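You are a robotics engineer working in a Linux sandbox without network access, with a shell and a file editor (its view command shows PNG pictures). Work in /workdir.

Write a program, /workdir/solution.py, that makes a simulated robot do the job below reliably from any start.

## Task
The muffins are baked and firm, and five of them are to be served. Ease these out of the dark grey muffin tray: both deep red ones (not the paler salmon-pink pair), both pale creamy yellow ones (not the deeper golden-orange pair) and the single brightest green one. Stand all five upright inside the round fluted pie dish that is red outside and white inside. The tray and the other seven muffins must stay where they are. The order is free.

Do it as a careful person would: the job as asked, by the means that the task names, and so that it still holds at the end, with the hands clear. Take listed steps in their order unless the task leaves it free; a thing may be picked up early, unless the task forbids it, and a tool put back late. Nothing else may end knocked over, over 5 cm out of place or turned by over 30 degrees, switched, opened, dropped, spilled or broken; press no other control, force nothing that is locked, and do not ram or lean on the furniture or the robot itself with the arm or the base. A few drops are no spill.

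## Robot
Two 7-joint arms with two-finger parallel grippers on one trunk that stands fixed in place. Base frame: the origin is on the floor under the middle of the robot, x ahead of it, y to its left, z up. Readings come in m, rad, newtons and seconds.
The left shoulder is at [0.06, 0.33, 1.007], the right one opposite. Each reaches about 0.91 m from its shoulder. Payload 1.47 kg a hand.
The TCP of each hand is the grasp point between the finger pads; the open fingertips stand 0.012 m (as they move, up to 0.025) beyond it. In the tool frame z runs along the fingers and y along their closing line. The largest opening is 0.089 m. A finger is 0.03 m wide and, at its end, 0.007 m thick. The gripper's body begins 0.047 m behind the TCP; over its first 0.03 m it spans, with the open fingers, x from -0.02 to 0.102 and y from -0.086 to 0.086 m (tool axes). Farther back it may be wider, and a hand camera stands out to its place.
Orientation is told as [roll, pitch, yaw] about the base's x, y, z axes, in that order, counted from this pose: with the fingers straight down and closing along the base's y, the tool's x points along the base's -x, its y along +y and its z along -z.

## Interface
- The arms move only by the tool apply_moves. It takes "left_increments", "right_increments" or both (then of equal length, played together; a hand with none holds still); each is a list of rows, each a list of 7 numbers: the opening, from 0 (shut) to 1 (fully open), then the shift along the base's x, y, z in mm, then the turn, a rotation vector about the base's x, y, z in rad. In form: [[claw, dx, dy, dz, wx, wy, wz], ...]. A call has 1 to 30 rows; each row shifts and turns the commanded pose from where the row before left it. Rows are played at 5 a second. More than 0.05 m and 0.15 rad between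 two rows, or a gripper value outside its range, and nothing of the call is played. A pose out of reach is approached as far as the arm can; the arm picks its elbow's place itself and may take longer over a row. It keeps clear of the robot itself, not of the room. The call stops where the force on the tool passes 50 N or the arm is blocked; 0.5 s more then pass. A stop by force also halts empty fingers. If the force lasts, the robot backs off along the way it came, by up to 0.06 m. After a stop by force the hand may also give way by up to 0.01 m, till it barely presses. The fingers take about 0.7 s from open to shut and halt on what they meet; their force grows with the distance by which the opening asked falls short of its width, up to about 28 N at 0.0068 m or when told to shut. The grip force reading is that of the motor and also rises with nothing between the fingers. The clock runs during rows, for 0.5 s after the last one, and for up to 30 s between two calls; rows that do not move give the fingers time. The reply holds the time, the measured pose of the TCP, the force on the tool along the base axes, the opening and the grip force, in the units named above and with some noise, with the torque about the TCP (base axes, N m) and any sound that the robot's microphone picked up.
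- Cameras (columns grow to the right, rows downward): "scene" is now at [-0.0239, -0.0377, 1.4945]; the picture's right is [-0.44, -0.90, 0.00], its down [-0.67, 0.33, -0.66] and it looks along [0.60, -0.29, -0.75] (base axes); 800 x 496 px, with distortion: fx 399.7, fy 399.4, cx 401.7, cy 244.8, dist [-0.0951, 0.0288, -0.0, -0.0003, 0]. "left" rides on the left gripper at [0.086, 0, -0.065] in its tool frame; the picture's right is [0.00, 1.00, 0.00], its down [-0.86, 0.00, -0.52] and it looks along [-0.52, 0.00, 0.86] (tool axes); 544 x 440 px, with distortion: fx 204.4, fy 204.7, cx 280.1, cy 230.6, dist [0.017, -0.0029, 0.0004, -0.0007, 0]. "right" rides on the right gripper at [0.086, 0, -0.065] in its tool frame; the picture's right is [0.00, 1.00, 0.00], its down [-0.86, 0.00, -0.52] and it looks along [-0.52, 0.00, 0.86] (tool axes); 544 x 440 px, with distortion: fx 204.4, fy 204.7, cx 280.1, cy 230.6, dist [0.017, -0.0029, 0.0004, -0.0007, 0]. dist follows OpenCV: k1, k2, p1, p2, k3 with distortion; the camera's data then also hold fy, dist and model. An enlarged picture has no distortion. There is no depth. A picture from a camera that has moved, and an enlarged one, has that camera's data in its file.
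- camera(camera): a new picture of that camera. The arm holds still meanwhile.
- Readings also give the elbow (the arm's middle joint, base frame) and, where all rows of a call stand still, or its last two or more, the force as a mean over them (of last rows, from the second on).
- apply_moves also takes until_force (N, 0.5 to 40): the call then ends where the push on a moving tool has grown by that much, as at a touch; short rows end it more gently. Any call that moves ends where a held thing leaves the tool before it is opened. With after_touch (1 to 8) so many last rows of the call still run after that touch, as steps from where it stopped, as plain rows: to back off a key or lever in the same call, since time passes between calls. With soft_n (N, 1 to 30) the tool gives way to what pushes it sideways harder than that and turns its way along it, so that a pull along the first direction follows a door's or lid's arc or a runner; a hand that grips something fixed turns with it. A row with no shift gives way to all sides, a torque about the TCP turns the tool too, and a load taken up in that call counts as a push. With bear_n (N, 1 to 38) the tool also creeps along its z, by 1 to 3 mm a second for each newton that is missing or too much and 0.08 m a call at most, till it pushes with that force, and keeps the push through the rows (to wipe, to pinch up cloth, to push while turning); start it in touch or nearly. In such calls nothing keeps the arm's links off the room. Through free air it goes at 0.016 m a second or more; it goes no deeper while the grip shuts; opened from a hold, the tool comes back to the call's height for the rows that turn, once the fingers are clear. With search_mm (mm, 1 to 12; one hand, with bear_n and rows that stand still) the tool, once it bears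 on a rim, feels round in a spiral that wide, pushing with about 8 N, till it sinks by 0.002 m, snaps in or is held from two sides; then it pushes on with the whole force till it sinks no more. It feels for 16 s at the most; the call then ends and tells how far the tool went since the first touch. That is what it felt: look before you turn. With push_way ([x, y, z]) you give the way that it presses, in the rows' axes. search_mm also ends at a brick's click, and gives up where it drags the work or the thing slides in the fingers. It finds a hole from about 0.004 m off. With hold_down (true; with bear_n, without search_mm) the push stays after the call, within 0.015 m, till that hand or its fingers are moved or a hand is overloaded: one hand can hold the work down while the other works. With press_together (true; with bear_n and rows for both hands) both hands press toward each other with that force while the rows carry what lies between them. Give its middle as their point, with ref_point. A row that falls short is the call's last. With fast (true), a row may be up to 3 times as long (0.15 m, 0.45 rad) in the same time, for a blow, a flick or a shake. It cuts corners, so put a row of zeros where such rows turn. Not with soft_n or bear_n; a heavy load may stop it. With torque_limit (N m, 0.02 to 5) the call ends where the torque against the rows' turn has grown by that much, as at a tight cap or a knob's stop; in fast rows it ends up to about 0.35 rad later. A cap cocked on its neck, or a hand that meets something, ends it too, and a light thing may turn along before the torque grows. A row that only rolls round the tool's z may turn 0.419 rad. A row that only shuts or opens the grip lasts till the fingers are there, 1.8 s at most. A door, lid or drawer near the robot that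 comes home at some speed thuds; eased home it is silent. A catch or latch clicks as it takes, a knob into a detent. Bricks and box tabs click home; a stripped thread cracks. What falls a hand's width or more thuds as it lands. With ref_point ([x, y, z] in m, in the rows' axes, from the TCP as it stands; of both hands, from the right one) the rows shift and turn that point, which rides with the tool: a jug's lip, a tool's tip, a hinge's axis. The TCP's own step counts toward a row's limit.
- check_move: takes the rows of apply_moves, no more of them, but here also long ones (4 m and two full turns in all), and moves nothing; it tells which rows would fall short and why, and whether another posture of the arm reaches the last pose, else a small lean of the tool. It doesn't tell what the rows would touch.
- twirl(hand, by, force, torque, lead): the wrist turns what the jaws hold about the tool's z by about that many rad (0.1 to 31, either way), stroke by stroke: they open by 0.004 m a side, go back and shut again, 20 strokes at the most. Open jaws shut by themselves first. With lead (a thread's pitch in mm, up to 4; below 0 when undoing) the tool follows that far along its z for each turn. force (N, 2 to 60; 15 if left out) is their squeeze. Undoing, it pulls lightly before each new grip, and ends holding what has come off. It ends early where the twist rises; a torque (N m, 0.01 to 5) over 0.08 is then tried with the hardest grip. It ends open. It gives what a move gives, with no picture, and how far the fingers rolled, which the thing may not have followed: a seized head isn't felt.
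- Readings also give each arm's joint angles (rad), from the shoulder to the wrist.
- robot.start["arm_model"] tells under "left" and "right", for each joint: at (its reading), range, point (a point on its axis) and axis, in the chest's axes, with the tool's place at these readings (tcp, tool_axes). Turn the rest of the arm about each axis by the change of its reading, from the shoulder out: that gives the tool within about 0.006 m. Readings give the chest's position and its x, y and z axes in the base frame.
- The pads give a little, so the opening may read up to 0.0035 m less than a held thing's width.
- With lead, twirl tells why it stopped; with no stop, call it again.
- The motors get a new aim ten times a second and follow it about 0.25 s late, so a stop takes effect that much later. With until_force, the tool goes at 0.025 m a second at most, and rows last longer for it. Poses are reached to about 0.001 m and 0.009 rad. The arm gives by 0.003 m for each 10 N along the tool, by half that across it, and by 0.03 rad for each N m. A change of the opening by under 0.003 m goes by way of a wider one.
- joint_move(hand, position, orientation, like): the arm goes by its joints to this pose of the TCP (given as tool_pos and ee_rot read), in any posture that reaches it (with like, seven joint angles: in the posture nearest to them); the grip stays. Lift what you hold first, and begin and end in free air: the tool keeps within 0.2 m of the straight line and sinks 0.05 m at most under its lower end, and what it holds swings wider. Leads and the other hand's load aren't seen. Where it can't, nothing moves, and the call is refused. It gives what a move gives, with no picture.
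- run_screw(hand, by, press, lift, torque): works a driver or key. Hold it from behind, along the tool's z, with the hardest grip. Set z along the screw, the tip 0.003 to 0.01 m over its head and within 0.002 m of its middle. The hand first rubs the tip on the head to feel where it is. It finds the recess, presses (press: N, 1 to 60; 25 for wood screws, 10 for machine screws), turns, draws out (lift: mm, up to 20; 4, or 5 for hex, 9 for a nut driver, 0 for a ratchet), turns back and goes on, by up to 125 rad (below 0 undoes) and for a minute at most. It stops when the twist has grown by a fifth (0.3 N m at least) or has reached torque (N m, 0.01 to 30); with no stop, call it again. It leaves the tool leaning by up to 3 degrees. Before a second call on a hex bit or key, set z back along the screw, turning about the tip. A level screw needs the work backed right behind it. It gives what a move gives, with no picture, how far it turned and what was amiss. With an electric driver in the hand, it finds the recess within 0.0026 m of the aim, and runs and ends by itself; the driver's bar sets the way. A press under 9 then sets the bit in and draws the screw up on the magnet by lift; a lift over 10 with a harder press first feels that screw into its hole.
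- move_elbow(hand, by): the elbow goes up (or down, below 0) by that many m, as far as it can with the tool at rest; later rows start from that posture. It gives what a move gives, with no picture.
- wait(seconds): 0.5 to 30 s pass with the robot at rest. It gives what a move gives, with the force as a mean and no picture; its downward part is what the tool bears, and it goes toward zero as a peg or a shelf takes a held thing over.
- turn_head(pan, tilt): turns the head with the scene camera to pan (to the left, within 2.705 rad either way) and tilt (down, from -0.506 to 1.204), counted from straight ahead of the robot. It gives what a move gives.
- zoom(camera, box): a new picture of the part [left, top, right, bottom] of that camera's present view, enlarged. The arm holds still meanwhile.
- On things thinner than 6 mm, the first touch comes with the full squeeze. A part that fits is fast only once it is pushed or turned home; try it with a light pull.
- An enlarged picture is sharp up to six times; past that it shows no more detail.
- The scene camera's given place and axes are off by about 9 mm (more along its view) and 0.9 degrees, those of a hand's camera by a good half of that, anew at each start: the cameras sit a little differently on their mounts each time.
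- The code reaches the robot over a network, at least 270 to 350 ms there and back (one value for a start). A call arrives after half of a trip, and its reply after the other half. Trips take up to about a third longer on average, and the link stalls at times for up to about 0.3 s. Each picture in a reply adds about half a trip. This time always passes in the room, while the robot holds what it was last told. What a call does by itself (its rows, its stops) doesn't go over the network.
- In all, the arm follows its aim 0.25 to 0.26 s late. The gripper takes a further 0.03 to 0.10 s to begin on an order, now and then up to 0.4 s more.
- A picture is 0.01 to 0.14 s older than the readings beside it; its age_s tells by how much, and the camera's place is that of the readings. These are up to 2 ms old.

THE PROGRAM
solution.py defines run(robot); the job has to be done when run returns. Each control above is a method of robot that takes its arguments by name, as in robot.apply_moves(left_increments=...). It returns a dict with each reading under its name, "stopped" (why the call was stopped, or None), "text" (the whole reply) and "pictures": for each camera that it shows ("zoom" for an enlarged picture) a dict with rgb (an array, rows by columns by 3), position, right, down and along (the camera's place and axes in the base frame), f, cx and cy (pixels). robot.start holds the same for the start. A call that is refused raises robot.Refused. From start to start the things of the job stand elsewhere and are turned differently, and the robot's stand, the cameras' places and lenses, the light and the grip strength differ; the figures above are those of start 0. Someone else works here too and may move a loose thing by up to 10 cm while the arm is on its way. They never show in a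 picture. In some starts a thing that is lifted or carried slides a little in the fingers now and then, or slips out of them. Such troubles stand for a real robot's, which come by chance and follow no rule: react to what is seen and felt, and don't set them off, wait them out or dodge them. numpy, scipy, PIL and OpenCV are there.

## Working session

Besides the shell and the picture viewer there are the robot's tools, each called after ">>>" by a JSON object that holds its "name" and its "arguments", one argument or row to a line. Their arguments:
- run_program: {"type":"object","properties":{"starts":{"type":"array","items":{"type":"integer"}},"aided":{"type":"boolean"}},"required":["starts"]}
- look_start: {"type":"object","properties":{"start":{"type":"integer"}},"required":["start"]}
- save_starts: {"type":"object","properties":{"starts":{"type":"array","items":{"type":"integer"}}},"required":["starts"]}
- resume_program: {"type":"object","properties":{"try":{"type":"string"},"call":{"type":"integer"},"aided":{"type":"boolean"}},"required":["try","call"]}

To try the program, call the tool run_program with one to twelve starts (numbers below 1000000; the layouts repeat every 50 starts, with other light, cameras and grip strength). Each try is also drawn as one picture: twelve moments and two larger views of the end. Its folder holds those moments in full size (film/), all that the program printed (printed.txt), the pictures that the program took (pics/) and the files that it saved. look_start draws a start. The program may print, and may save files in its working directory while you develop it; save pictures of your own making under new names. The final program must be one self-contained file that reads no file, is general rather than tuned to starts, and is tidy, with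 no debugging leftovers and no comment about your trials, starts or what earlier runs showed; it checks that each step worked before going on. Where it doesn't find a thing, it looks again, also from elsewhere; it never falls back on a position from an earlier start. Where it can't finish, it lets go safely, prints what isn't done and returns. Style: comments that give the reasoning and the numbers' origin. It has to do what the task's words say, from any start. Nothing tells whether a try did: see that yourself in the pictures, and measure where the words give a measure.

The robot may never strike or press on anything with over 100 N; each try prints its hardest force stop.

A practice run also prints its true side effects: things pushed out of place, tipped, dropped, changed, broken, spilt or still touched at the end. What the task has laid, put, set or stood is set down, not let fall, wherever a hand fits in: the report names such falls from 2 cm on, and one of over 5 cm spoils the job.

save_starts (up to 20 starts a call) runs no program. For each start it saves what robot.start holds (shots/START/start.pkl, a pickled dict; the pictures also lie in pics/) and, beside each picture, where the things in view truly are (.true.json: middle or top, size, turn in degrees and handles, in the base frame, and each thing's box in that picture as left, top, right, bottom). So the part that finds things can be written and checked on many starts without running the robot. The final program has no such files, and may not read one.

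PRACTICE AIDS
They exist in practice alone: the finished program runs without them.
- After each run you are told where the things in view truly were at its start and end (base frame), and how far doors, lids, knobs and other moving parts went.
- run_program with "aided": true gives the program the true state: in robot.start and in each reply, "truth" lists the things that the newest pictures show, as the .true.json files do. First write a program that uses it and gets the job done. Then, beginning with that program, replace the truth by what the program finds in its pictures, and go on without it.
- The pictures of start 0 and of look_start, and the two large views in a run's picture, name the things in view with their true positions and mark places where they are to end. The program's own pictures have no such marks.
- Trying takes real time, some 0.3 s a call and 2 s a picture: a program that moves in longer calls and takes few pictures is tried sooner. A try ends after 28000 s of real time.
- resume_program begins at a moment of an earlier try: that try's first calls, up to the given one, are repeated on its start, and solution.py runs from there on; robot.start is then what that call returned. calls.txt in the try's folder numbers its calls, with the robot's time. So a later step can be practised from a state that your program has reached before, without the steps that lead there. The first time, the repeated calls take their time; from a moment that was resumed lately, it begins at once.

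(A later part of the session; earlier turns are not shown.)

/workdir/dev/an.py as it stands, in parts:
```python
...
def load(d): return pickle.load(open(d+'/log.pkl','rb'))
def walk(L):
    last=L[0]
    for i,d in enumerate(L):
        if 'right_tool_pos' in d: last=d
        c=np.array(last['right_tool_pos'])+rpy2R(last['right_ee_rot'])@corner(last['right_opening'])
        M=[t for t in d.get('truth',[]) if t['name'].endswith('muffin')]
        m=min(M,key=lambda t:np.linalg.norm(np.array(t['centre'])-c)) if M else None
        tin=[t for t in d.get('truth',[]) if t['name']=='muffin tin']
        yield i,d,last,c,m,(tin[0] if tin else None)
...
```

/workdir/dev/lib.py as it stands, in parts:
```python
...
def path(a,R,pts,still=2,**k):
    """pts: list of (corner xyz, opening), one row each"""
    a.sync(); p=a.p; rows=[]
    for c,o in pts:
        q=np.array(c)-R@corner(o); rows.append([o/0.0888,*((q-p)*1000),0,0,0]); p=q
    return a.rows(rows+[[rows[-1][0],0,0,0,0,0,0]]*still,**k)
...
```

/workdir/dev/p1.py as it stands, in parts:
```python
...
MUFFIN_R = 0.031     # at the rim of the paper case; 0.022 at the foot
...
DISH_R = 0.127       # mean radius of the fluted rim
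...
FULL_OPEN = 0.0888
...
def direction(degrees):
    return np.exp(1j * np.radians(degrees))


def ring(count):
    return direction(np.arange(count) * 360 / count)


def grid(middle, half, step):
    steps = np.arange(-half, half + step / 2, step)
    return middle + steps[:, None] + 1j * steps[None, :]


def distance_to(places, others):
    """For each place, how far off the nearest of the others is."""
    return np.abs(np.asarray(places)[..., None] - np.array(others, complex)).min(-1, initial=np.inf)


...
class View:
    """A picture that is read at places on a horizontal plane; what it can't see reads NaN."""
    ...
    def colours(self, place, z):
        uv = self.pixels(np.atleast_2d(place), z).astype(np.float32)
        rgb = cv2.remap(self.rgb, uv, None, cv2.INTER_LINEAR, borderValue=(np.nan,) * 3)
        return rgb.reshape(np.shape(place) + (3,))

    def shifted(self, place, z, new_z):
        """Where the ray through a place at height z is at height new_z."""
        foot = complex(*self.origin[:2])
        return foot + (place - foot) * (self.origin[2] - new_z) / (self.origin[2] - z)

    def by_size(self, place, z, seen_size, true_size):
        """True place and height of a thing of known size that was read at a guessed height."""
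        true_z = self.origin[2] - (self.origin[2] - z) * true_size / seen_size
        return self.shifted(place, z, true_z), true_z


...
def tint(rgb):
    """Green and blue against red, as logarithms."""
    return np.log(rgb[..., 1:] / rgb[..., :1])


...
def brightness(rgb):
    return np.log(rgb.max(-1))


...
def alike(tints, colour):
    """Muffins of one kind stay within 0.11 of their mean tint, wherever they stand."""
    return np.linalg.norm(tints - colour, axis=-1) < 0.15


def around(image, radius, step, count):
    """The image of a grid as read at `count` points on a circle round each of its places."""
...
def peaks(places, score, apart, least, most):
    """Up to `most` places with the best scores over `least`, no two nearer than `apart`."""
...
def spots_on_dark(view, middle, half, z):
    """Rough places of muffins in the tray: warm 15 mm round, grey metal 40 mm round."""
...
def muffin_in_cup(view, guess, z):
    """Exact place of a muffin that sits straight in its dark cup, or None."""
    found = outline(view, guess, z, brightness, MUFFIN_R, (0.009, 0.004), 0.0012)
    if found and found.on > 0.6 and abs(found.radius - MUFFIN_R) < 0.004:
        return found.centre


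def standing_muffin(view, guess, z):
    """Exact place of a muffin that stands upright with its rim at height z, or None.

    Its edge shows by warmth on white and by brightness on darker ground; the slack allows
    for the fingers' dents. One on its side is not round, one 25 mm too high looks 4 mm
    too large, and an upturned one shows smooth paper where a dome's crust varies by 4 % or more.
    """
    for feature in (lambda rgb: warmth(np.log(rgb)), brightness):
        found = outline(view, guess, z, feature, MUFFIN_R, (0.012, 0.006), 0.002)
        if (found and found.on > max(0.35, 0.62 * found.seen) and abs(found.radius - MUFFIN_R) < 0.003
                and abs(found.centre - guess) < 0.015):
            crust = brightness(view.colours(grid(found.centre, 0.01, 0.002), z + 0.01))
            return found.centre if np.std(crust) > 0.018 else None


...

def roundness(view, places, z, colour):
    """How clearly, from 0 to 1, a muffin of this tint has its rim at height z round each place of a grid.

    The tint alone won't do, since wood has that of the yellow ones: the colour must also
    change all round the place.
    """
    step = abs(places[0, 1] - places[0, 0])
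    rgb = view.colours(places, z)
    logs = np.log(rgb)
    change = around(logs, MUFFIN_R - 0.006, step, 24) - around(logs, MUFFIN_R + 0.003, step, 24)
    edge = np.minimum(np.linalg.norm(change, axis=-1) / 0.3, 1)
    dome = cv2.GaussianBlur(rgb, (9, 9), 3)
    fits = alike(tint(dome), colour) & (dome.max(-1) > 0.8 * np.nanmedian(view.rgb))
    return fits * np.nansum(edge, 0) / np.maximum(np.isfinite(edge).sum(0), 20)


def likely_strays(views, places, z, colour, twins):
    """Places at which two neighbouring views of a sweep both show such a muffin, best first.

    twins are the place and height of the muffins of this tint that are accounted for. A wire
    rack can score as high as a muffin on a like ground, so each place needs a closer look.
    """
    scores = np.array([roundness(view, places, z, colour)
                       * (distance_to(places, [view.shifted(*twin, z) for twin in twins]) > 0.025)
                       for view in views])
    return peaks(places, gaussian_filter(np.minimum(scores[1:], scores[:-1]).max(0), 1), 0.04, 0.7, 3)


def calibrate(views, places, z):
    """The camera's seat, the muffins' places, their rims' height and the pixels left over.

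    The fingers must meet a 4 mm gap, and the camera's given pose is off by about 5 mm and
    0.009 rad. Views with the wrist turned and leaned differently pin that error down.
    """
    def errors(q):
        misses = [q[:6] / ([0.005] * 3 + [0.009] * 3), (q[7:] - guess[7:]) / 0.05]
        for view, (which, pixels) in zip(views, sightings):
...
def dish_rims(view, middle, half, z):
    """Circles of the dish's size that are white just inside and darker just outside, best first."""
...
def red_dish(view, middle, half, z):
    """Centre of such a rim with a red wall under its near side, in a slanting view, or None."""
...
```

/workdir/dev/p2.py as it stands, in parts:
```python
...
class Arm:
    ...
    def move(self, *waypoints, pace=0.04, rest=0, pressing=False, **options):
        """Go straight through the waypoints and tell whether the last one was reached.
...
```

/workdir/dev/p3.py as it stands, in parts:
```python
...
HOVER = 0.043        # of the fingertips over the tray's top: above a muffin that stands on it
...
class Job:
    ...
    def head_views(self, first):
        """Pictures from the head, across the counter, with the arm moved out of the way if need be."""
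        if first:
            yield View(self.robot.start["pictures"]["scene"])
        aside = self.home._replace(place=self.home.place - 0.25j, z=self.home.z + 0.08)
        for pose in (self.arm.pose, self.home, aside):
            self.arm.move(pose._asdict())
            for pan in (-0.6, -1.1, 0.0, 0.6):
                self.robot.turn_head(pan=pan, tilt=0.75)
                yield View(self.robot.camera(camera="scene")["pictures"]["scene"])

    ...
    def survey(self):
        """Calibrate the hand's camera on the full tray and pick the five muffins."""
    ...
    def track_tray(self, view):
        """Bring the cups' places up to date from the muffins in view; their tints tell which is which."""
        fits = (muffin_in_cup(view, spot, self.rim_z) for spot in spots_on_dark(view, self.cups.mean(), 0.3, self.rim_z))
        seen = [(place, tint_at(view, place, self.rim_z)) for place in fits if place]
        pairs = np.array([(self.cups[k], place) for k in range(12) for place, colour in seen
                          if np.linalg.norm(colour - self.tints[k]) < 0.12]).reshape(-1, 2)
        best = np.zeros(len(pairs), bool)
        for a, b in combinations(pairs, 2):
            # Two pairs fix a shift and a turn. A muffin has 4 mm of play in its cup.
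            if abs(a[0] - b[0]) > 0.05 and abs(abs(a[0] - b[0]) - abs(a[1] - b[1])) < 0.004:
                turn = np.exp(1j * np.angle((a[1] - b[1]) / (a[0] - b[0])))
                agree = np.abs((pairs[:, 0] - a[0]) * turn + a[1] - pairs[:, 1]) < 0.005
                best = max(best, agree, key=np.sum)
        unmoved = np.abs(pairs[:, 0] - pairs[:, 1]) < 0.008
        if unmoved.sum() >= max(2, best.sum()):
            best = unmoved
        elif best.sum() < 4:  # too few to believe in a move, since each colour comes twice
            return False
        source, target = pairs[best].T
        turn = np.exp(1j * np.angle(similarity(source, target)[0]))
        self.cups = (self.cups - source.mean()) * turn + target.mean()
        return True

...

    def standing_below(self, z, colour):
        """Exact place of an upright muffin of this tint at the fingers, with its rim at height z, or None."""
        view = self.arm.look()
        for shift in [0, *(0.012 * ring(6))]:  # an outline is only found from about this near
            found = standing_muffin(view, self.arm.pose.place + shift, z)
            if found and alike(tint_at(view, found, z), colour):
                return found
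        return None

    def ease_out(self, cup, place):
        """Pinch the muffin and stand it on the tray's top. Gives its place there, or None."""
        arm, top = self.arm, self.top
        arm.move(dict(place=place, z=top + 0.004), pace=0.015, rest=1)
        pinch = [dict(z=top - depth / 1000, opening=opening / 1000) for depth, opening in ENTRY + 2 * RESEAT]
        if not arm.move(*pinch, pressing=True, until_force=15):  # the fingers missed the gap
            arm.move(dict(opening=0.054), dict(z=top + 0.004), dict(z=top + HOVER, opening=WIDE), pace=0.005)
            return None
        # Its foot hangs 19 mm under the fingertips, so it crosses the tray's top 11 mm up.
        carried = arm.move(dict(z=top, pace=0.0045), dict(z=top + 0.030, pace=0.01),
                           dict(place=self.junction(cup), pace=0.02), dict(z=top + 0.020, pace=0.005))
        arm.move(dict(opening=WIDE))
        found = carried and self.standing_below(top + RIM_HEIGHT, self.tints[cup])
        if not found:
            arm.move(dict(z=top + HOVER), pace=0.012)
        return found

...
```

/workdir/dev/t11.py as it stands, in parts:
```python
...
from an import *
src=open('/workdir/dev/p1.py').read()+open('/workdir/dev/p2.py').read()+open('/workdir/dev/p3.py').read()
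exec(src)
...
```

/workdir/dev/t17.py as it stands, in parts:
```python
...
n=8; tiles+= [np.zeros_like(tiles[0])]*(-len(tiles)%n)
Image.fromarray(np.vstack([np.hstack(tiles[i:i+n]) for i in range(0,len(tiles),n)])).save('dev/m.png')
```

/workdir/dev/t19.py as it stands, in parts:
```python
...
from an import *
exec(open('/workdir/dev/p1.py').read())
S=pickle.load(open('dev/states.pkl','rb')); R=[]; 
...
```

>>> {"name": "run_program", "arguments": {
  "starts": [0,9,1,3,4,15,27,21],
  "aided": true
}}

```text
start 0: the program ran to its end; ended at 492 s after 276 calls; force stops 0; side effects: none; picture: runs/023_start0/film.png
truly, at the start (base frame, m): bright green muffin middle [0.519, -0.372, 0.989]; pie dish top [0.477, -0.697, 0.947], turned 4.0 degrees; yellow muffin middle [0.519, -0.288, 0.989]; yellow muffin middle [0.519, -0.205, 0.989]; red muffin middle [0.436, -0.288, 0.989]; red muffin middle [0.436, -0.204, 0.988]; pink muffin middle [0.436, -0.372, 0.989]; muffin tin middle [0.519, -0.33, 0.982], turned -90.0 degrees; olive green muffin middle [0.603, -0.205, 0.989]; oven glove middle [0.519, -0.329, 0.954], turned 0.0 degrees; olive green muffin middle [0.603, -0.288, 0.989]; pink muffin middle [0.435, -0.454, 0.987]; orange muffin middle [0.603, -0.372, 0.989]; cooker front right knob middle [0.477, -0.075, 0.825], turned to 0.0 degrees (shut 0.0, open 160.0); pale green muffin middle [0.519, -0.455, 0.988]; cooker back right knob middle [0.477, 0.015, 0.825], turned to 0.0 degrees (shut 0.0, open 160.0)
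truly, at the end (base frame, m): bright green muffin middle [0.533, -0.72, 0.965]; pie dish top [0.477, -0.697, 0.947], turned 4.0 degrees; yellow muffin middle [0.508, -0.557, 0.958]; yellow muffin middle [0.47, -0.757, 0.965]; red muffin middle [0.515, -0.649, 0.965]; red muffin middle [0.442, -0.642, 0.965]; pie dish middle [0.477, -0.697, 0.962], turned 4.0 degrees; pink muffin middle [0.434, -0.454, 0.986]; pale green muffin middle [0.518, -0.455, 0.986]; orange muffin middle [0.602, -0.456, 0.985]; pink muffin middle [0.435, -0.372, 0.989]; orange muffin middle [0.602, -0.372, 0.988]; cooling rack middle [0.771, -0.65, 0.949], turned -92.0 degrees; muffin tin middle [0.518, -0.33, 0.983], turned -90.0 degrees; oven glove middle [0.519, -0.329, 0.954], turned 0.0 degrees; cooker oven dial middle [0.477, 0.15, 0.825], turned to 0.0 degrees (shut 0.0, open 260.0)
truly, parts that move: cooker front right knob turns from 0 (shut) to 160 (open) degrees: 0 at the start, 0 to 0 on the way, 0 at the end; cooker back right knob turns from 0 (shut) to 160 (open) degrees: 0 at the start, 0 to 0 on the way, 0 at the end; cooker oven dial turns from 0 (shut) to 260 (open) degrees: 0 at the start, 0 to 0 on the way, 0 at the end; top drawer slides from 0 (shut) to 615 (open) mm: 0 at the start, 0 to 0 on the way, 0 at the end; cooker back left knob turns from 0 (shut) to 160 (open) degrees: 0 at the start, 0 to 0 on the way, 0 at the end

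Not done: 1 yellow muffin(s) not seen upright in the dish.

start 9: the program ran to its end; ended at 304 s after 150 calls; force stops 0; side effects: none; picture: runs/023_start9/film.png
truly, at the start (base frame, m): bright green muffin middle [0.519, -0.322, 0.989]; pie dish top [0.488, -0.764, 0.947], turned 2.0 degrees; yellow muffin middle [0.519, -0.238, 0.989]; yellow muffin middle [0.519, -0.155, 0.989]; red muffin middle [0.436, -0.238, 0.989]; red muffin middle [0.436, -0.154, 0.988]; pink muffin middle [0.436, -0.322, 0.989]; muffin tin middle [0.519, -0.28, 0.982], turned -90.0 degrees; olive green muffin middle [0.603, -0.154, 0.989]; olive green muffin middle [0.603, -0.238, 0.989]; oven glove middle [0.519, -0.278, 0.954], turned 0.0 degrees; pink muffin middle [0.435, -0.404, 0.987]; cooker oven dial middle [0.477, 0.2, 0.825], turned to 0.0 degrees (shut 0.0, open 260.0); cooker back right knob middle [0.477, 0.065, 0.825], turned to 0.0 degrees (shut 0.0, open 160.0); orange muffin middle [0.603, -0.322, 0.989]; large burner cap middle [0.64, 0.057, 0.901], turned -90.0 degrees
truly, at the end (base frame, m): bright green muffin middle [0.534, -0.809, 0.965]; pie dish top [0.488, -0.764, 0.947], turned 2.0 degrees; yellow muffin middle [0.544, -0.736, 0.965]; yellow muffin middle [0.478, -0.701, 0.966]; red muffin middle [0.46, -0.82, 0.965]; red muffin middle [0.424, -0.757, 0.965]; pie dish middle [0.488, -0.764, 0.962], turned 2.0 degrees; pink muffin middle [0.435, -0.404, 0.986]; pale green muffin middle [0.521, -0.406, 0.987]; cooker oven dial middle [0.477, 0.2, 0.825], turned to 0.0 degrees (shut 0.0, open 260.0); cooker back right knob middle [0.477, 0.065, 0.825], turned to 0.0 degrees (shut 0.0, open 160.0); cooling rack middle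 [0.77, -0.6, 0.949], turned -90.0 degrees; orange muffin middle [0.603, -0.405, 0.987]; large burner cap middle [0.64, 0.057, 0.901], turned -90.0 degrees; side plate middle [0.75, -0.925, 0.95], turned -90.0 degrees; large burner crown middle [0.64, 0.057, 0.892], turned -90.0 degrees
truly, parts that move: cooker oven dial turns from 0 (shut) to 260 (open) degrees: 0 at the start, 0 to 0 on the way, 0 at the end; cooker back right knob turns from 0 (shut) to 160 (open) degrees: 0 at the start, 0 to 0 on the way, 0 at the end; top drawer slides from 0 (shut) to 615 (open) mm: 0 at the start, 0 to 0 on the way, 0 at the end; cooker front right knob turns from 0 (shut) to 160 (open) degrees: 0 at the start, 0 to 0 on the way, 0 at the end; kitchen scale tare button slides from 0 (shut) to 2 (open) mm: -0 at the start, -0 to -0 on the way, -0 at the end; cooker back left knob turns from 0 (shut) to 160 (open) degrees: 0 at the start, 0 to 0 on the way, 0 at the end
green', 'yellow']
Done: all five muffins stand in the dish.

start 1: the program ran to its end; ended at 282 s after 139 calls; force stops 0; side effects: none; picture: runs/023_start1/film.png
truly, at the start (base frame, m): bright green muffin middle [0.519, -0.322, 0.989]; pie dish top [0.466, -0.626, 0.947], turned 88.0 degrees; yellow muffin middle [0.519, -0.238, 0.989]; yellow muffin middle [0.519, -0.155, 0.989]; red muffin middle [0.436, -0.238, 0.989]; red muffin middle [0.436, -0.154, 0.988]; pink muffin middle [0.436, -0.322, 0.989]; muffin tin middle [0.519, -0.28, 0.982], turned -90.0 degrees; olive green muffin middle [0.603, -0.155, 0.989]; oven glove middle [0.519, -0.279, 0.954], turned 0.0 degrees; olive green muffin middle [0.603, -0.238, 0.989]; pink muffin middle [0.435, -0.404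, 0.987]; cooker front right knob middle [0.477, -0.025, 0.825], turned to 0.0 degrees (shut 0.0, open 160.0)
truly, at the end (base frame, m): bright green muffin middle [0.409, -0.588, 0.965]; pie dish top [0.466, -0.626, 0.947], turned 88.0 degrees; yellow muffin middle [0.527, -0.626, 0.965]; yellow muffin middle [0.484, -0.567, 0.965]; red muffin middle [0.413, -0.662, 0.965]; red muffin middle [0.484, -0.684, 0.965]; pie dish middle [0.466, -0.626, 0.962], turned 88.0 degrees; pink muffin middle [0.431, -0.402, 0.987]; pale green muffin middle [0.515, -0.403, 0.988]; orange muffin middle [0.599, -0.404, 0.989]; pink muffin middle [0.433, -0.32, 0.989]; orange muffin middle [0.6, -0.321, 0.989]; muffin tin middle [0.514, -0.279, 0.982], turned -90.0 degrees; oven glove middle [0.519, -0.279, 0.954], turned 0.0 degrees; cooling rack middle [0.77, -0.6, 0.949], turned -90.0 degrees
truly, parts that move: cooker front right knob turns from 0 (shut) to 160 (open) degrees: 0 at the start, 0 to 0 on the way, 0 at the end; top drawer slides from 0 (shut) to 615 (open) mm: 0 at the start, 0 to 0 on the way, 0 at the end; cooker back right knob turns from 0 (shut) to 160 (open) degrees: 0 at the start, 0 to 0 on the way, 0 at the end
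yellow', 'green']
Done: all five muffins stand in the dish.

start 3: the program ran to its end; ended at 262 s after 127 calls; force stops 0; side effects: none; picture: runs/023_start3/film.png
truly, at the start (base frame, m): bright green muffin middle [0.519, -0.322, 0.989]; pie dish top [0.472, -0.815, 0.947], turned -90.0 degrees; yellow muffin middle [0.519, -0.238, 0.989]; yellow muffin middle [0.519, -0.155, 0.989]; red muffin middle [0.436, -0.238, 0.989]; red muffin middle [0.436, -0.154, 0.988]; pink muffin middle [0.436, -0.322, 0.989]; muffin tin middle [0.519, -0.28, 0.982], turned -90.0 degrees; olive green muffin middle [0.603, -0.154, 0.989]; oven glove middle [0.519, -0.278, 0.954], turned 0.0 degrees; olive green muffin middle [0.603, -0.238, 0.989]; pink muffin middle [0.435, -0.404, 0.987]; orange muffin middle [0.603, -0.322, 0.989]; pale green muffin middle [0.52, -0.405, 0.988]; cooker oven dial middle [0.477, 0.2, 0.825], turned to 0.0 degrees (shut 0.0, open 260.0); cooker front right knob middle [0.477, -0.025, 0.825], turned to 0.0 degrees (shut 0.0, open 160.0)
truly, at the end (base frame, m): bright green muffin middle [0.511, -0.861, 0.965]; pie dish top [0.472, -0.815, 0.947], turned -91.0 degrees; yellow muffin middle [0.53, -0.793, 0.965]; yellow muffin middle [0.475, -0.745, 0.966]; red muffin middle [0.448, -0.83, 0.965]; red muffin middle [0.419, -0.778, 0.965]; pie dish middle [0.472, -0.815, 0.962], turned -91.0 degrees; cooker oven dial middle [0.477, 0.2, 0.825], turned to 0.0 degrees (shut 0.0, open 260.0); wooden coaster middle [0.48, -1.1, 0.944], turned -90.0 degrees; cooker back right knob middle [0.477, 0.065, 0.825], turned to 0.0 degrees (shut 0.0, open 160.0); side plate middle [0.75, -0.925, 0.95], turned -90.0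 degrees; pink muffin middle [0.438, -0.405, 0.987]; large burner cap middle [0.64, 0.057, 0.901], turned -90.0 degrees; cooker back left knob middle [0.477, 0.335, 0.825], turned to 0.0 degrees (shut 0.0, open 160.0); pale green muffin middle [0.522, -0.403, 0.988]; large burner crown middle [0.64, 0.057, 0.892], turned -90.0 degrees
truly, parts that move: cooker oven dial turns from 0 (shut) to 260 (open) degrees: 0 at the start, 0 to 0 on the way, 0 at the end; cooker front right knob turns from 0 (shut) to 160 (open) degrees: 0 at the start, 0 to 0 on the way, 0 at the end; top drawer slides from 0 (shut) to 615 (open) mm: 0 at the start, 0 to 0 on the way, 0 at the end; cooker back right knob turns from 0 (shut) to 160 (open) degrees: 0 at the start, 0 to 0 on the way, 0 at the end; cooker back left knob turns from 0 (shut) to 160 (open) degrees: 0 at the start, 0 to 0 on the way, 0 at the end; kitchen scale tare button slides from 0 (shut) to 2 (open) mm: -0 at the start, -0 to -0 on the way, -0 at the end
green', 'yellow']
Done: all five muffins stand in the dish.

start 4: the program ran to its end; ended at 244 s after 119 calls; force stops 0; side effects: none; picture: runs/023_start4/film.png
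truly, at the start (base frame, m): bright green muffin middle [0.519, -0.372, 0.989]; pie dish top [0.496, -0.727, 0.947], turned 179.0 degrees; yellow muffin middle [0.519, -0.288, 0.989]; yellow muffin middle [0.519, -0.205, 0.989]; red muffin middle [0.436, -0.288, 0.989]; red muffin middle [0.436, -0.204, 0.988]; pink muffin middle [0.436, -0.372, 0.989]; muffin tin middle [0.519, -0.33, 0.982], turned -90.0 degrees; olive green muffin middle [0.603, -0.205, 0.989]; oven glove middle [0.519, -0.329, 0.954], turned 0.0 degrees; olive green muffin middle [0.603, -0.288, 0.989]; pink muffin middle [0.435, -0.454, 0.987]; cooker oven dial middle [0.477, 0.15, 0.825], turned to 0.0 degrees (shut 0.0, open 260.0); orange muffin middle [0.603, -0.372, 0.989]; pale green muffin middle [0.519, -0.455, 0.988]; cooker front right knob middle [0.477, -0.075, 0.825], turned to 0.0 degrees (shut 0.0, open 160.0)
truly, at the end (base frame, m): bright green muffin middle [0.55, -0.767, 0.965]; pie dish top [0.496, -0.727, 0.947], turned 179.0 degrees; yellow muffin middle [0.548, -0.676, 0.965]; yellow muffin middle [0.474, -0.665, 0.965]; red muffin middle [0.479, -0.788, 0.965]; red muffin middle [0.434, -0.728, 0.965]; pie dish middle [0.496, -0.727, 0.962], turned 179.0 degrees; pink muffin middle [0.434, -0.454, 0.987]; pale green muffin middle [0.519, -0.455, 0.988]; orange muffin middle [0.602, -0.456, 0.989]; pink muffin middle [0.435, -0.371, 0.989]; cooling rack middle [0.77, -0.65, 0.949], turned -90.0 degrees; cooker oven dial middle [0.477, 0.15, 0.825], turned to 0.0 degrees (shut 0.0, open 260.0); orange muffin middle [0.602, -0.372, 0.989]; cooker back left knob middle [0.477, 0.285, 0.825], turned to 0.0 degrees (shut 0.0, open 160.0); muffin tin middle [0.518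, -0.33, 0.982], turned -91.0 degrees
truly, parts that move: cooker oven dial turns from 0 (shut) to 260 (open) degrees: 0 at the start, 0 to 0 on the way, 0 at the end; cooker front right knob turns from 0 (shut) to 160 (open) degrees: 0 at the start, 0 to 0 on the way, 0 at the end; top drawer slides from 0 (shut) to 615 (open) mm: 0 at the start, 0 to 0 on the way, 0 at the end; cooker back left knob turns from 0 (shut) to 160 (open) degrees: 0 at the start, 0 to 0 on the way, 0 at the end; cooker back right knob turns from 0 (shut) to 160 (open) degrees: 0 at the start, 0 to 0 on the way, 0 at the end
yellow', 'green']
Done: all five muffins stand in the dish.

start 15: the program ran to its end; ended at 337 s after 158 calls; force stops 0; side effects: none; picture: runs/023_start15/film.png
truly, at the start (base frame, m): bright green muffin middle [0.569, -0.322, 0.989]; pie dish top [0.533, -0.817, 0.947], turned -83.0 degrees; yellow muffin middle [0.569, -0.238, 0.989]; yellow muffin middle [0.569, -0.155, 0.989]; red muffin middle [0.486, -0.238, 0.989]; red muffin middle [0.486, -0.154, 0.988]; pink muffin middle [0.486, -0.322, 0.989]; muffin tin middle [0.569, -0.28, 0.982], turned -90.0 degrees; olive green muffin middle [0.653, -0.155, 0.989]; oven glove middle [0.569, -0.279, 0.954], turned 0.0 degrees; olive green muffin middle [0.653, -0.238, 0.989]; pink muffin middle [0.485, -0.404, 0.987]; orange muffin middle [0.653, -0.322, 0.989]; pale green muffin middle [0.569, -0.405, 0.988]; cooker front right knob middle [0.527, -0.025, 0.825], turned to 0.0 degrees (shut 0.0, open 160.0); cooker back right knob middle [0.527, 0.065, 0.825], turned to 0.0 degrees (shut 0.0, open 160.0)
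truly, at the end (base frame, m): bright green muffin middle [0.576, -0.861, 0.965]; pie dish top [0.533, -0.817, 0.947], turned -83.0 degrees; yellow muffin middle [0.588, -0.788, 0.965]; yellow muffin middle [0.524, -0.753, 0.966]; red muffin middle [0.504, -0.871, 0.965]; red muffin middle [0.471, -0.802, 0.965]; pie dish middle [0.533, -0.817, 0.962], turned -83.0 degrees; wooden coaster middle [0.53, -1.1, 0.944], turned -90.0 degrees; side plate middle [0.8, -0.925, 0.95], turned -90.0 degrees; pink muffin middle [0.485, -0.404, 0.987]; pale green muffin middle [0.569, -0.404, 0.988]; cooling rack middle [0.82, -0.6, 0.949], turned -90.0 degrees; orange muffin middle [0.652, -0.405, 0.989]
truly, parts that move: cooker front right knob turns from 0 (shut) to 160 (open) degrees: 0 at the start, 0 to 0 on the way, 0 at the end; cooker back right knob turns from 0 (shut) to 160 (open) degrees: 0 at the start, 0 to 0 on the way, 0 at the end; top drawer slides from 0 (shut) to 615 (open) mm: 0 at the start, 0 to 0 on the way, 0 at the end; kitchen scale tare button slides from 0 (shut) to 2 (open) mm: -0 at the start, -0 to -0 on the way, -0 at the end
green', 'yellow']
Done: all five muffins stand in the dish.

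start 27: the program ran to its end; ended at 348 s after 168 calls; force stops 0; side effects: none; picture: runs/023_start27/film.png
truly, at the start (base frame, m): bright green muffin middle [0.619, -0.122, 0.989]; pie dish top [0.575, -0.547, 0.947], turned 177.0 degrees; yellow muffin middle [0.619, -0.038, 0.989]; yellow muffin middle [0.619, 0.045, 0.989]; red muffin middle [0.536, -0.038, 0.989]; red muffin middle [0.536, 0.046, 0.988]; pink muffin middle [0.536, -0.122, 0.989]; pink muffin middle [0.535, -0.204, 0.987]; muffin tin middle [0.619, -0.08, 0.982], turned -90.0 degrees; oven glove middle [0.619, -0.079, 0.954], turned 0.0 degrees; pale green muffin middle [0.62, -0.205, 0.988]
truly, at the end (base frame, m): bright green muffin middle [0.634, -0.553, 0.965]; pie dish top [0.575, -0.547, 0.947], turned 177.0 degrees; yellow muffin middle [0.598, -0.489, 0.965]; yellow muffin middle [0.524, -0.505, 0.965]; red muffin middle [0.588, -0.608, 0.965]; red muffin middle [0.518, -0.58, 0.965]; pie dish middle [0.575, -0.547, 0.962], turned 177.0 degrees; pink muffin middle [0.535, -0.205, 0.987]; pale green muffin middle [0.619, -0.206, 0.988]; wooden coaster middle [0.58, -0.9, 0.944], turned -90.0 degrees; orange muffin middle [0.703, -0.206, 0.989]; cooling rack middle [0.87, -0.401, 0.949], turned -90.0 degrees; side plate middle [0.85, -0.725, 0.95], turned -90.0 degrees; pink muffin middle [0.535, -0.123, 0.989]
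truly, parts that move: cooker front right knob turns from 0 (shut) to 160 (open) degrees: 0 at the start, 0 to 0 on the way, 0 at the end; top drawer slides from 0 (shut) to 615 (open) mm: 0 at the start, 0 to 0 on the way, 0 at the end; kitchen scale tare button slides from 0 (shut) to 2 (open) mm: -0 at the start, -0 to -0 on the way, -0 at the end; cooker back right knob turns from 0 (shut) to 160 (open) degrees: 0 at the start, 0 to 0 on the way, 0 at the end
ellow', 'yellow']
Done: all five muffins stand in the dish.

start 21: the program ran to its end; ended at 332 s after 191 calls; force stops 0; side effects: none; picture: runs/023_start21/film.png
truly, at the start (base frame, m): bright green muffin middle [0.519, -0.272, 0.989]; pie dish top [0.485, -0.629, 0.947], turned -96.0 degrees; yellow muffin middle [0.519, -0.188, 0.989]; yellow muffin middle [0.519, -0.105, 0.989]; red muffin middle [0.436, -0.188, 0.989]; red muffin middle [0.436, -0.104, 0.988]; pink muffin middle [0.436, -0.272, 0.989]; muffin tin middle [0.519, -0.23, 0.982], turned -90.0 degrees; oven glove middle [0.519, -0.229, 0.954], turned 0.0 degrees; olive green muffin middle [0.603, -0.105, 0.989]; olive green muffin middle [0.603, -0.188, 0.989]; pink muffin middle [0.435, -0.354, 0.987]; orange muffin middle [0.603, -0.272, 0.989]; pale green muffin middle [0.519, -0.355, 0.988]; orange muffin middle [0.603, -0.355, 0.989]; cooker front right knob middle [0.477, 0.025, 0.825], turned to 0.0 degrees (shut 0.0, open 160.0)
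truly, at the end (base frame, m): bright green muffin middle [0.546, -0.634, 0.965]; pie dish top [0.485, -0.629, 0.947], turned -96.0 degrees; yellow muffin middle [0.507, -0.571, 0.965]; yellow muffin middle [0.499, -0.689, 0.966]; red muffin middle [0.499, -0.469, 0.957]; red muffin middle [0.435, -0.589, 0.965]; pie dish middle [0.485, -0.629, 0.962], turned -96.0 degrees; pink muffin middle [0.436, -0.355, 0.985]; pale green muffin middle [0.52, -0.355, 0.985]; orange muffin middle [0.603, -0.356, 0.985]; pink muffin middle [0.435, -0.273, 0.989]; cooling rack middle [0.77, -0.55, 0.949], turned -90.0 degrees; orange muffin middle [0.604, -0.272, 0.988]; muffin tin middle [0.52, -0.231, 0.983], turned -90.0 degrees; oven glove middle [0.519, -0.229, 0.954], turned 0.0 degrees; side plate middle [0.75, -0.875, 0.95], turned -90.0 degrees
truly, parts that move: cooker front right knob turns from 0 (shut) to 160 (open) degrees: 0 at the start, 0 to 0 on the way, 0 at the end; top drawer slides from 0 (shut) to 615 (open) mm: 0 at the start, 0 to 0 on the way, 0 at the end; cooker oven dial turns from 0 (shut) to 260 (open) degrees: 0 at the start, 0 to 0 on the way, 0 at the end; cooker back right knob turns from 0 (shut) to 160 (open) degrees: 0 at the start, 0 to 0 on the way, 0 at the end
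n']
Not done: 1 red muffin(s) not seen upright in the dish.
```

```bash
cd /workdir; cat > dev/sh.sh <<'E'
for d in "$@"; do echo == $d; cat runs/$d/out.txt | grep -v "hover_over\|spot_\|ease_out (\|fetch_from True\|lower_onto True\|set_in_dish None\|lift True" | sed "s/np.complex128//; s/look_in_dish None/LD/; s/standing_below/sb/; s/'//g; s/ellow//g; s/reen//g" | cut -c1-70 | tr '\n' '|' ; echo; done
E
sh dev/sh.sh 023_start0 023_start27 023_start21 023_start9 023_start15; python - <<'E'
import sys,cv2; sys.path.insert(0,'dev')
from an import *
tiles=[]
for r in ('023_start0','023_start27','023_start21'):
    L=load('runs/'+r)
    ok={int(l.split()[0])-1 for l in open(f'runs/{r}/out.txt') if 'standing_below (' in l}
    for i,d in enumerate(L):
        if d['call']=='camera' and 'standing_below' in ''.join(d['who']) and abs(L[i-1]['right_opening']-0.075)<0.004:
            a=cv2.resize(d['pictures']['right']['rgb'][110:390,140:420,::-1],(160,160),interpolation=cv2.INTER_AREA); cv2.putText(a,f'{r[9:]} {i} {"OK" if i in ok else ""}',(2,12),0,0.45,(0,255,255)); tiles.append(a)
tiles=tiles[:40]; tiles+=[tiles[0]*0]*(-len(tiles)%8)
cv2.imwrite('dev/m.png',np.vstack([np.hstack(tiles[i:i+8]) for i in range(0,len(tiles),8)]))
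E
```

```text
== 023_start0
13 LD []|20 sb (0.478-0.329j) |FAULT 25 drop at row 1 of 13|29 LD []|47 sb (0.473-0.336j) |50 fetch_stray True |56 LD [g]|63 sb (0.48-0.329j) |FAULT 68 drop at row 6 of 11|72 LD [g]|90 sb None |92 sb None |94 sb None |96 sb (0.675-0.483j) |101 close_and_lift False |101 fetch_stray False |103 LD [g]|121 sb None |123 sb None |125 sb None |127 sb (0.676-0.554j) |132 close_and_lift False |132 fetch_stray False |134 LD [g]|141 sb (0.477-0.331j) |150 LD [red, g]|157 sb (0.476-0.248j) |166 LD [y, red, g]|173 sb (0.476-0.244j) |182 LD [y, red, red, g]|200 sb None |202 sb None |204 sb None |206 sb (0.669-0.656j) |211 close_and_lift False |211 fetch_stray False |213 LD [red, y, red, g]|231 sb None |233 sb None |235 sb None |237 sb (0.674-0.555j) |242 close_and_lift False |242 fetch_stray False |244 LD [red, y, red, g]|262 sb None |264 sb None |266 sb None |268 sb None |270 sb (0.68-0.527j) |275 close_and_lift False |275 fetch_stray False |277 LD [y, red, red, g]|Not done: 1 y muffin(s) not seen upright in the dish.|
== 023_start27
14 LD []|21 sb (0.578-0.081j) |30 LD [g]|37 sb (0.576-0.081j) |FAULT 42 drop at row 6 of 13|46 LD [g]|66 sb None |68 sb None |70 sb None |72 sb (0.6-0.394j) |76 sb (0.775-0.333j) |81 close_and_lift False |81 fetch_stray False |83 LD [g]|103 sb None |105 sb None |107 sb None |109 sb (0.6-0.394j) |112 fetch_stray True |118 LD [y, g]|125 sb (0.579-0.079j) |FAULT 132 drop at row 7 of 19|132 lower_onto False |137 LD [red, g, y]|144 sb (0.577+0.003j) |153 LD [red, y, g, y]|160 sb (0.578+0.005j) |169 LD [red, red, g, y, y]|Done: all five muffins stand in the dish.|
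== 023_start21
13 LD []|20 sb (0.476-0.232j) |29 LD [g]|36 sb (0.477-0.232j) |45 LD [y, g]|52 sb (0.478-0.233j) |FAULT 57 drop at row 6 of 15|61 LD [y, g]|77 fetch_stray False |79 LD [y, g]|95 fetch_stray False |97 LD [y, g]|104 sb (0.478-0.147j) |113 LD [y, y, g]|120 sb (0.478-0.148j) |FAULT 125 drop at row 4 of 14|129 LD [y, y, g]|147 sb (0.473-0.273j) |150 fetch_stray True |156 LD [y, red, y, g]|172 fetch_stray False |174 LD [y, red, g, y]|190 fetch_stray False |192 LD [y, red, y, g]|Not done: 1 red muffin(s) not seen upright in the dish.|
== 023_start9
13 LD []|20 sb (0.479-0.279j) |29 LD [g]|36 sb (0.48-0.281j) |FAULT 41 drop at row 4 of 15|45 LD [g]|65 sb (0.482-0.401j) |68 fetch_stray True |74 LD [y, g]|81 sb (0.481-0.281j) |FAULT 86 drop at row 9 of 17|90 LD [y, g]|110 sb (0.468-0.578j) |113 fetch_stray True |119 LD [red, y, g]|126 sb (0.479-0.197j) |135 LD [red, y, y, g]|142 sb (0.48-0.197j) |151 LD [red, y, red, g, y]|Done: all five muffins stand in the dish.|
== 023_start15
16 LD []|23 sb (0.526-0.279j) |32 LD [g]|39 sb (0.528-0.282j) |FAULT 44 drop at row 8 of 16|48 LD [g]|68 sb None |70 sb None |72 sb None |74 sb (0.566-0.533j) |77 fetch_stray True |83 LD [y, g]|90 sb (0.529-0.281j) |FAULT 94 drop at row 1 of 4|96 close_and_lift False |96 fetch_from False |98 LD [g, y]|118 sb (0.532-0.279j) |121 fetch_stray True |127 LD [red, y, g]|134 sb (0.528-0.194j) |143 LD [red, y, y, g]|150 sb (0.528-0.195j) |159 LD [red, y, red, g, y]|Done: all five muffins stand in the dish.|
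```

View /workdir/dev/m.png

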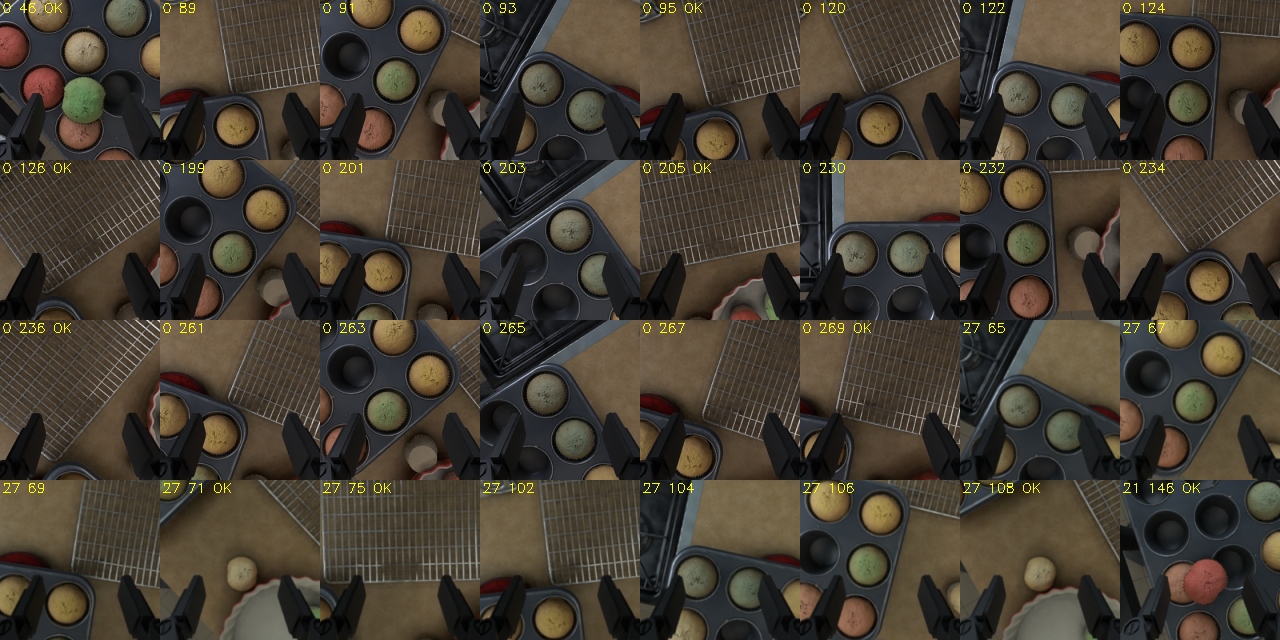

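```bash
cd /workdir; cat > dev/t26.py <<'E'
import sys,glob,pickle,os; sys.path.insert(0,'dev')
from an import load
exec(''.join(open(f'dev/p{i}.py').read() for i in (1,2,3)))
rows=[]
def stats(v,c,z):
    crust=brightness(v.colours(grid(c,0.01,0.002),z+0.01))
    lg=lambda r: np.log(v.colours(c+np.outer(ring(48),r),z))
    ch=np.nanmean(lg([0.02,0.023,0.026]),(0,1))-np.nanmean(lg([0.034,0.037,0.04]),(0,1))
    return np.std(crust),np.linalg.norm(ch)
for r in sorted(glob.glob('runs/023_*')+glob.glob('runs/020_*')):
    L=load(r); op=0.088
    for i,d in enumerate(L):
        op=d.get('right_opening',op)
        if d['call']!='camera' or 'right' not in d['pictures']: continue
        w=''.join(d['who']); v=View(d['pictures']['right'],opening=op)
        if 'standing_below' in w or 'ease_out' in w or 'look_in_dish' in w:
            for t in d['truth']:
                c=t.get('centre')
                if t['name'].endswith('muffin') and (c[2]>1.01 or 0.955<c[2]<0.968) and abs(complex(*c[:2])-complex(*v.origin[:2]))<0.13:
                    z=c[2]+0.007; f=standing_muffin(v,complex(*c[:2]),z)
                    if f: rows.append(('T' if c[2]>1 else 'D' if c[2]>0.962 else 'C',t['name'][:3],*stats(v,f,z),r,i))
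        if 'standing_below' in w and abs(op-0.075)<0.004:
            for t in d['truth']:
                if t['name']=='cooling rack':
                    for g in grid(complex(*t['centre'][:2]),0.12,0.02).ravel():
                        if abs(g-complex(*v.origin[:2]))<0.08:
                            f=standing_muffin(v,g,0.97)
                            if f: rows.append(('R','rack',*stats(v,f,0.97),r,i))
for k in sorted({r[:2] for r in rows}):
    a=np.array([r[2:4] for r in rows if r[:2]==k]); print(k,len(a),'crust',np.round(np.percentile(a[:,0],[0,5,50,95,100]),3),'contrast',np.round(np.percentile(a[:,1],[0,5,50,95,100]),2))
E
python dev/t26.py 2>&1 | grep -v -i "warn\|ch=np"
```

```text
('C', 'red') 1 crust [0.098 0.098 0.098 0.098 0.098] contrast [0.45 0.45 0.45 0.45 0.45]
('C', 'yel') 5 crust [0.021 0.031 0.074 0.094 0.098] contrast [0.72 0.75 0.89 1.06 1.1 ]
('D', 'bri') 94 crust [0.034 0.041 0.066 0.087 0.103] contrast [0.26 0.26 0.39 0.48 0.51]
('D', 'red') 70 crust [0.045 0.048 0.064 0.092 0.096] contrast [0.46 0.54 0.57 0.62 0.7 ]
('D', 'yel') 111 crust [0.054 0.063 0.084 0.112 0.124] contrast [0.5  0.54 0.67 0.84 0.89]
('R', 'rack') 48 crust [0.078 0.087 0.134 0.306 0.337] contrast [0.   0.01 0.04 0.11 0.19]
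('T', 'bri') 16 crust [0.134 0.138 0.152 0.17  0.186] contrast [0.51 0.52 0.71 1.47 1.53]
('T', 'red') 32 crust [0.1   0.117 0.141 0.172 0.182] contrast [0.88 0.9  1.2  1.52 1.55]
('T', 'yel') 31 crust [0.117 0.13  0.173 0.212 0.22 ] contrast [0.94 1.23 1.65 1.88 2.01]
```

```bash
cd /workdir; python - <<'E'
s=open('dev/p1.py').read()
a=s.index('def roundness('); b=s.index('def calibrate(')
s=s[:a]+'''def roundness(view, places, z, colour):
    """How clearly, from 0 to 1, a muffin of this tint has its rim at height z round each place of a grid.

    The tint alone won't do, since wood has that of the yellow ones: the colour must change
    all round the place. A wire rack does that too, but its changes cancel out.
    """
    step = abs(places[0, 1] - places[0, 0])
    rgb = view.colours(places, z)
    logs = np.log(rgb)
    change = around(logs, MUFFIN_R - 0.006, step, 24) - around(logs, MUFFIN_R + 0.003, step, 24)
    edge = np.minimum(np.linalg.norm(change, axis=-1) / 0.3, 1)
    seen = np.maximum(np.isfinite(edge).sum(0), 20)
    stands_out = np.linalg.norm(np.nansum(change, 0), axis=-1) / seen > 0.2
    return alike(tint(cv2.GaussianBlur(rgb, (9, 9), 3)), colour) * stands_out * np.nansum(edge, 0) / seen


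def likely_strays(views, places, z, colour, twins):
    """Places at which two neighbouring views of a sweep both show such a muffin, best first.

    twins holds the place and height of each muffin of this tint that is accounted for.
    """
    scores = np.array([roundness(view, places, z, colour)
                       * (distance_to(places, [view.shifted(*twin, z) for twin in twins]) > 0.025)
                       for view in views])
    return peaks(places, gaussian_filter(np.minimum(scores[1:], scores[:-1]).max(0), 1), 0.04, 0.7, 3)


'''+s[b:]
open('dev/p1.py','w').write(s)
E
cat > dev/t27.py <<'E'
import sys,glob,pickle,os; sys.path.insert(0,'dev')
from an import load
from multiprocessing import Pool
exec(''.join(open(f'dev/p{i}.py').read() for i in (1,2,3)))
NAME={'red':'red muffin','yellow':'yellow muffin','green':'bright green muffin'}
def one(r):
    L=load(r); out=[]
    class R:
        Refused=KeyError; start=L[0]; i=0
        def __getattr__(s,n):
            def f(**k):
                R.i+=1
                while L[R.i]['call']!=n: R.i+=1
                return L[R.i]
            return f
    job=Job(R()); job.survey()
    sw=[]; cur=[]
    for i,d in enumerate(L):
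        if d['call']!='camera': continue
        if 'sweep' in ''.join(d['who']): cur.append((i,d))
        elif cur: sw.append(cur); cur=[]
    for cur in sw[:3]:
        vs=[View(d['pictures']['right'],job.arm.mount,FULL_OPEN) for i,d in cur]
        T=list({(t['name'],tuple(np.round(t['centre'],2))):t for i,d in cur for t in d['truth'] if t['name'].endswith('muffin')}.values())
        pl=lambda t: complex(*t['centre'][:2])
        seated=lambda t: abs(t['centre'][2]-0.988)<0.003 or abs(t['centre'][2]-0.9655)<0.0015
        a,b=[complex(*v.origin[:2]) for v in (vs[0],vs[-1])]
        for kind in NAME:
            st=[t for t in T if t['name']==NAME[kind] and not seated(t)]
            if not st and kind!='yellow': continue
            tw=[(pl(t),t['centre'][2]+0.007) for t in T if t['name']==NAME[kind] and seated(t)]
            o=f"{r[5:]} {cur[0][0]} {kind} {[t['centre'] for t in st]}"
            for z,g in ((1.025,grid(job.cups.mean(),0.18,0.0025)),(0.97,grid((a+b)/2,abs(a-b)/2+0.08,0.0025))):
                o+=' | '
                for f in likely_strays(vs,g,z,job.colours[kind],tw):
                    t=min(T,key=lambda t:abs(pl(t)-f)); dd=abs(pl(t)-f)
                    o+=('**' if t in st and dd<0.02 else '')+(t['name'][:3]+'%.0f'%(dd*1000) if dd<0.035 else str(np.round(f,2)))+' '
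            out.append(o)
    return out
if __name__=='__main__':
    for o in Pool(2).map(one,sorted(glob.glob(sys.argv[1]))): print('\n'.join(o))
E
time python dev/t27.py 'runs/023_*'
```

```text
023_start0 32 yellow [] |  | 
023_start0 32 green [[0.474, -0.338, 1.015]] | **bri1  | **bri17 
023_start0 75 yellow [[0.508, -0.557, 0.958]] |  | **yel1 
023_start0 106 yellow [[0.508, -0.557, 0.958]] |  | **yel2 
023_start1 100 yellow [] |  | 
023_start1 100 green [[0.473, -0.277, 1.015]] | **bri1  | bri20 
023_start15 51 yellow [[0.563, -0.534, 0.958]] |  | **yel1 
023_start15 101 red [[0.531, -0.279, 1.015]] | **red2  | red21 
023_start15 101 yellow [] |  | 
023_start21 64 red [[0.499, -0.469, 0.957]] |  | 
023_start21 64 yellow [] |  | red1 
023_start21 82 red [[0.499, -0.469, 0.957]] |  | 
023_start21 82 yellow [] |  | red4 
023_start21 132 red [[0.499, -0.469, 0.957], [0.472, -0.273, 1.018]] | **red1  | (0.48-0.23j) red21 
023_start21 132 yellow [] |  | red3 
023_start27 49 yellow [[0.598, -0.394, 0.958]] |  | **yel4 
023_start27 86 yellow [[0.598, -0.394, 0.958]] |  | **yel4 
023_start3 48 yellow [[0.511, -0.578, 0.958]] |  | **yel2 
023_start4 32 yellow [] |  | 
023_start4 32 green [[0.486, -0.466, 1.018]] | **bri1  | 
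023_start9 48 yellow [[0.482, -0.401, 1.017]] | **yel1  | (0.48-0.35j) **yel17 (0.65-0.76j) 
023_start9 93 red [[0.466, -0.578, 0.958]] |  | **red2 
023_start9 93 yellow [] |  | (0.65-0.76j) 
real	0m57.650s
user	1m32.083s
sys	0m7.148s
```

```bash
cd /workdir; python - <<'E'
s=open('dev/p1.py').read()
s=s.replace("np.std(crust) > 0.018","np.std(crust) > 0.025")
s=s.replace("""    too large, and an upturned one shows smooth paper where a dome's crust varies by 4 % or more.""",
"""    too large, and an upturned one shows smooth paper, where a dome's crust varies by 3 % or more.""")
open('dev/p1.py','w').write(s)
s=open('dev/p3.py').read()
old=s[s.index("        arm.move(dict(place=place, z=top + 0.004), pace=0.015, rest=1)"):s.index("        pinch = [")]
s=s.replace(old,'''        if not arm.move(dict(place=place, z=top + 0.004), pace=0.005, rest=1, until_force=5):  # a finger met a dome
            arm.move(dict(z=top + HOVER))
            return None
''')
s=s.replace('''        fits = (muffin_in_cup(view, spot, self.rim_z) for spot in spots_on_dark(view, self.cups.mean(), 0.3, self.rim_z))
''','''        spots = spots_on_dark(view, self.cups.mean(), 0.3, self.rim_z)
        fits = (muffin_in_cup(view, spot, self.rim_z) for spot in spots)
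''')
open('dev/p3.py','w').write(s)
E
cat dev/p1.py dev/p2.py dev/p3.py | awk 'length>120{print FILENAME": "length": "$0}'
python - <<'E'
import pickle, json, numpy as np
exec(open('dev/p1.py').read())
W=[];Rd=[]
for s in range(40):
    st=pickle.load(open(f'shots/{s}/start.pkl','rb')); T={t['name']:t for c in ('scene','right') for t in json.load(open(f'shots/{s}/pics/000_{c}.true.json'))['things']}
    if s==15: continue
    v=View(st['pictures']['scene']); c=red_dish(v,0.55-0.3j,0.8,0.997)
    toward=complex(*v.origin[:2])-c; rays=toward/abs(toward)*direction(np.linspace(-50,50,15))
    wall=tint(v.colours(c+rays[:,None]*(DISH_R+np.linspace(0,0.02,11)),0.985))[...,0]
    Rd.append(np.median(wall.min(1)))
    w=tint(v.colours(grid(c+0.1-0.16j,0.03,0.005),0.94))[...,0]; W.append(np.nanmedian(w))
print('wall',np.round(np.percentile(Rd,[0,50,100]),2),'wood',np.round(np.percentile(W,[0,10,50,100]),2))
E
```

```text
wall [-1.39 -1.08  0.  ] wood [-0.19 -0.15 -0.    0.07]
```

```bash
cd /workdir; python - <<'E'
import pickle, json, numpy as np
exec(open('dev/p1.py').read())
W=[];Rd=[]
for s in range(40):
    st=pickle.load(open(f'shots/{s}/start.pkl','rb')); T={t['name']:t for c in ('scene','right') for t in json.load(open(f'shots/{s}/pics/000_{c}.true.json'))['things']}
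    if s==15: continue
    v=View(st['pictures']['scene']); 
    f=next(f for l in (0.997,0.972,1.022) for f in [(l,x) for x in dish_rims(v,0.55-0.3j,0.8,l)] if abs(v.by_size(f[1].centre,l,f[1].radius,DISH_R)[0]-complex(*T['pie dish']['top'][:2]))<0.04)
    c,z=v.by_size(f[1].centre,f[0],f[1].radius,DISH_R)
    toward=complex(*v.origin[:2])-c; rays=toward/abs(toward)*direction(np.linspace(-50,50,15))
    wall=tint(v.colours(c+rays[:,None]*(DISH_R+np.linspace(0,0.02,11)),z))[...,0]
    Rd.append((np.median(wall.min(1)),(wall.min(1)<-0.6).mean(),s))
    w=tint(v.colours(c+np.outer(direction(np.linspace(-130,-60,10)),[0.16,0.18]),0.94))[...,0]; W.append(np.nanpercentile(w,20))
print('wall',np.round(sorted(Rd)[-4:],2),np.median([r[0] for r in Rd]),'wood',np.round(np.percentile(W,[0,10,50,100]),2))
E
```

```text
wall [[-1.07  0.93 13.  ]
 [-0.95  0.87 24.  ]
 [-0.92  0.8  12.  ]
 [-0.76  0.8  38.  ]] -1.2184223 wood [-0.25 -0.22 -0.18 -0.03]
```

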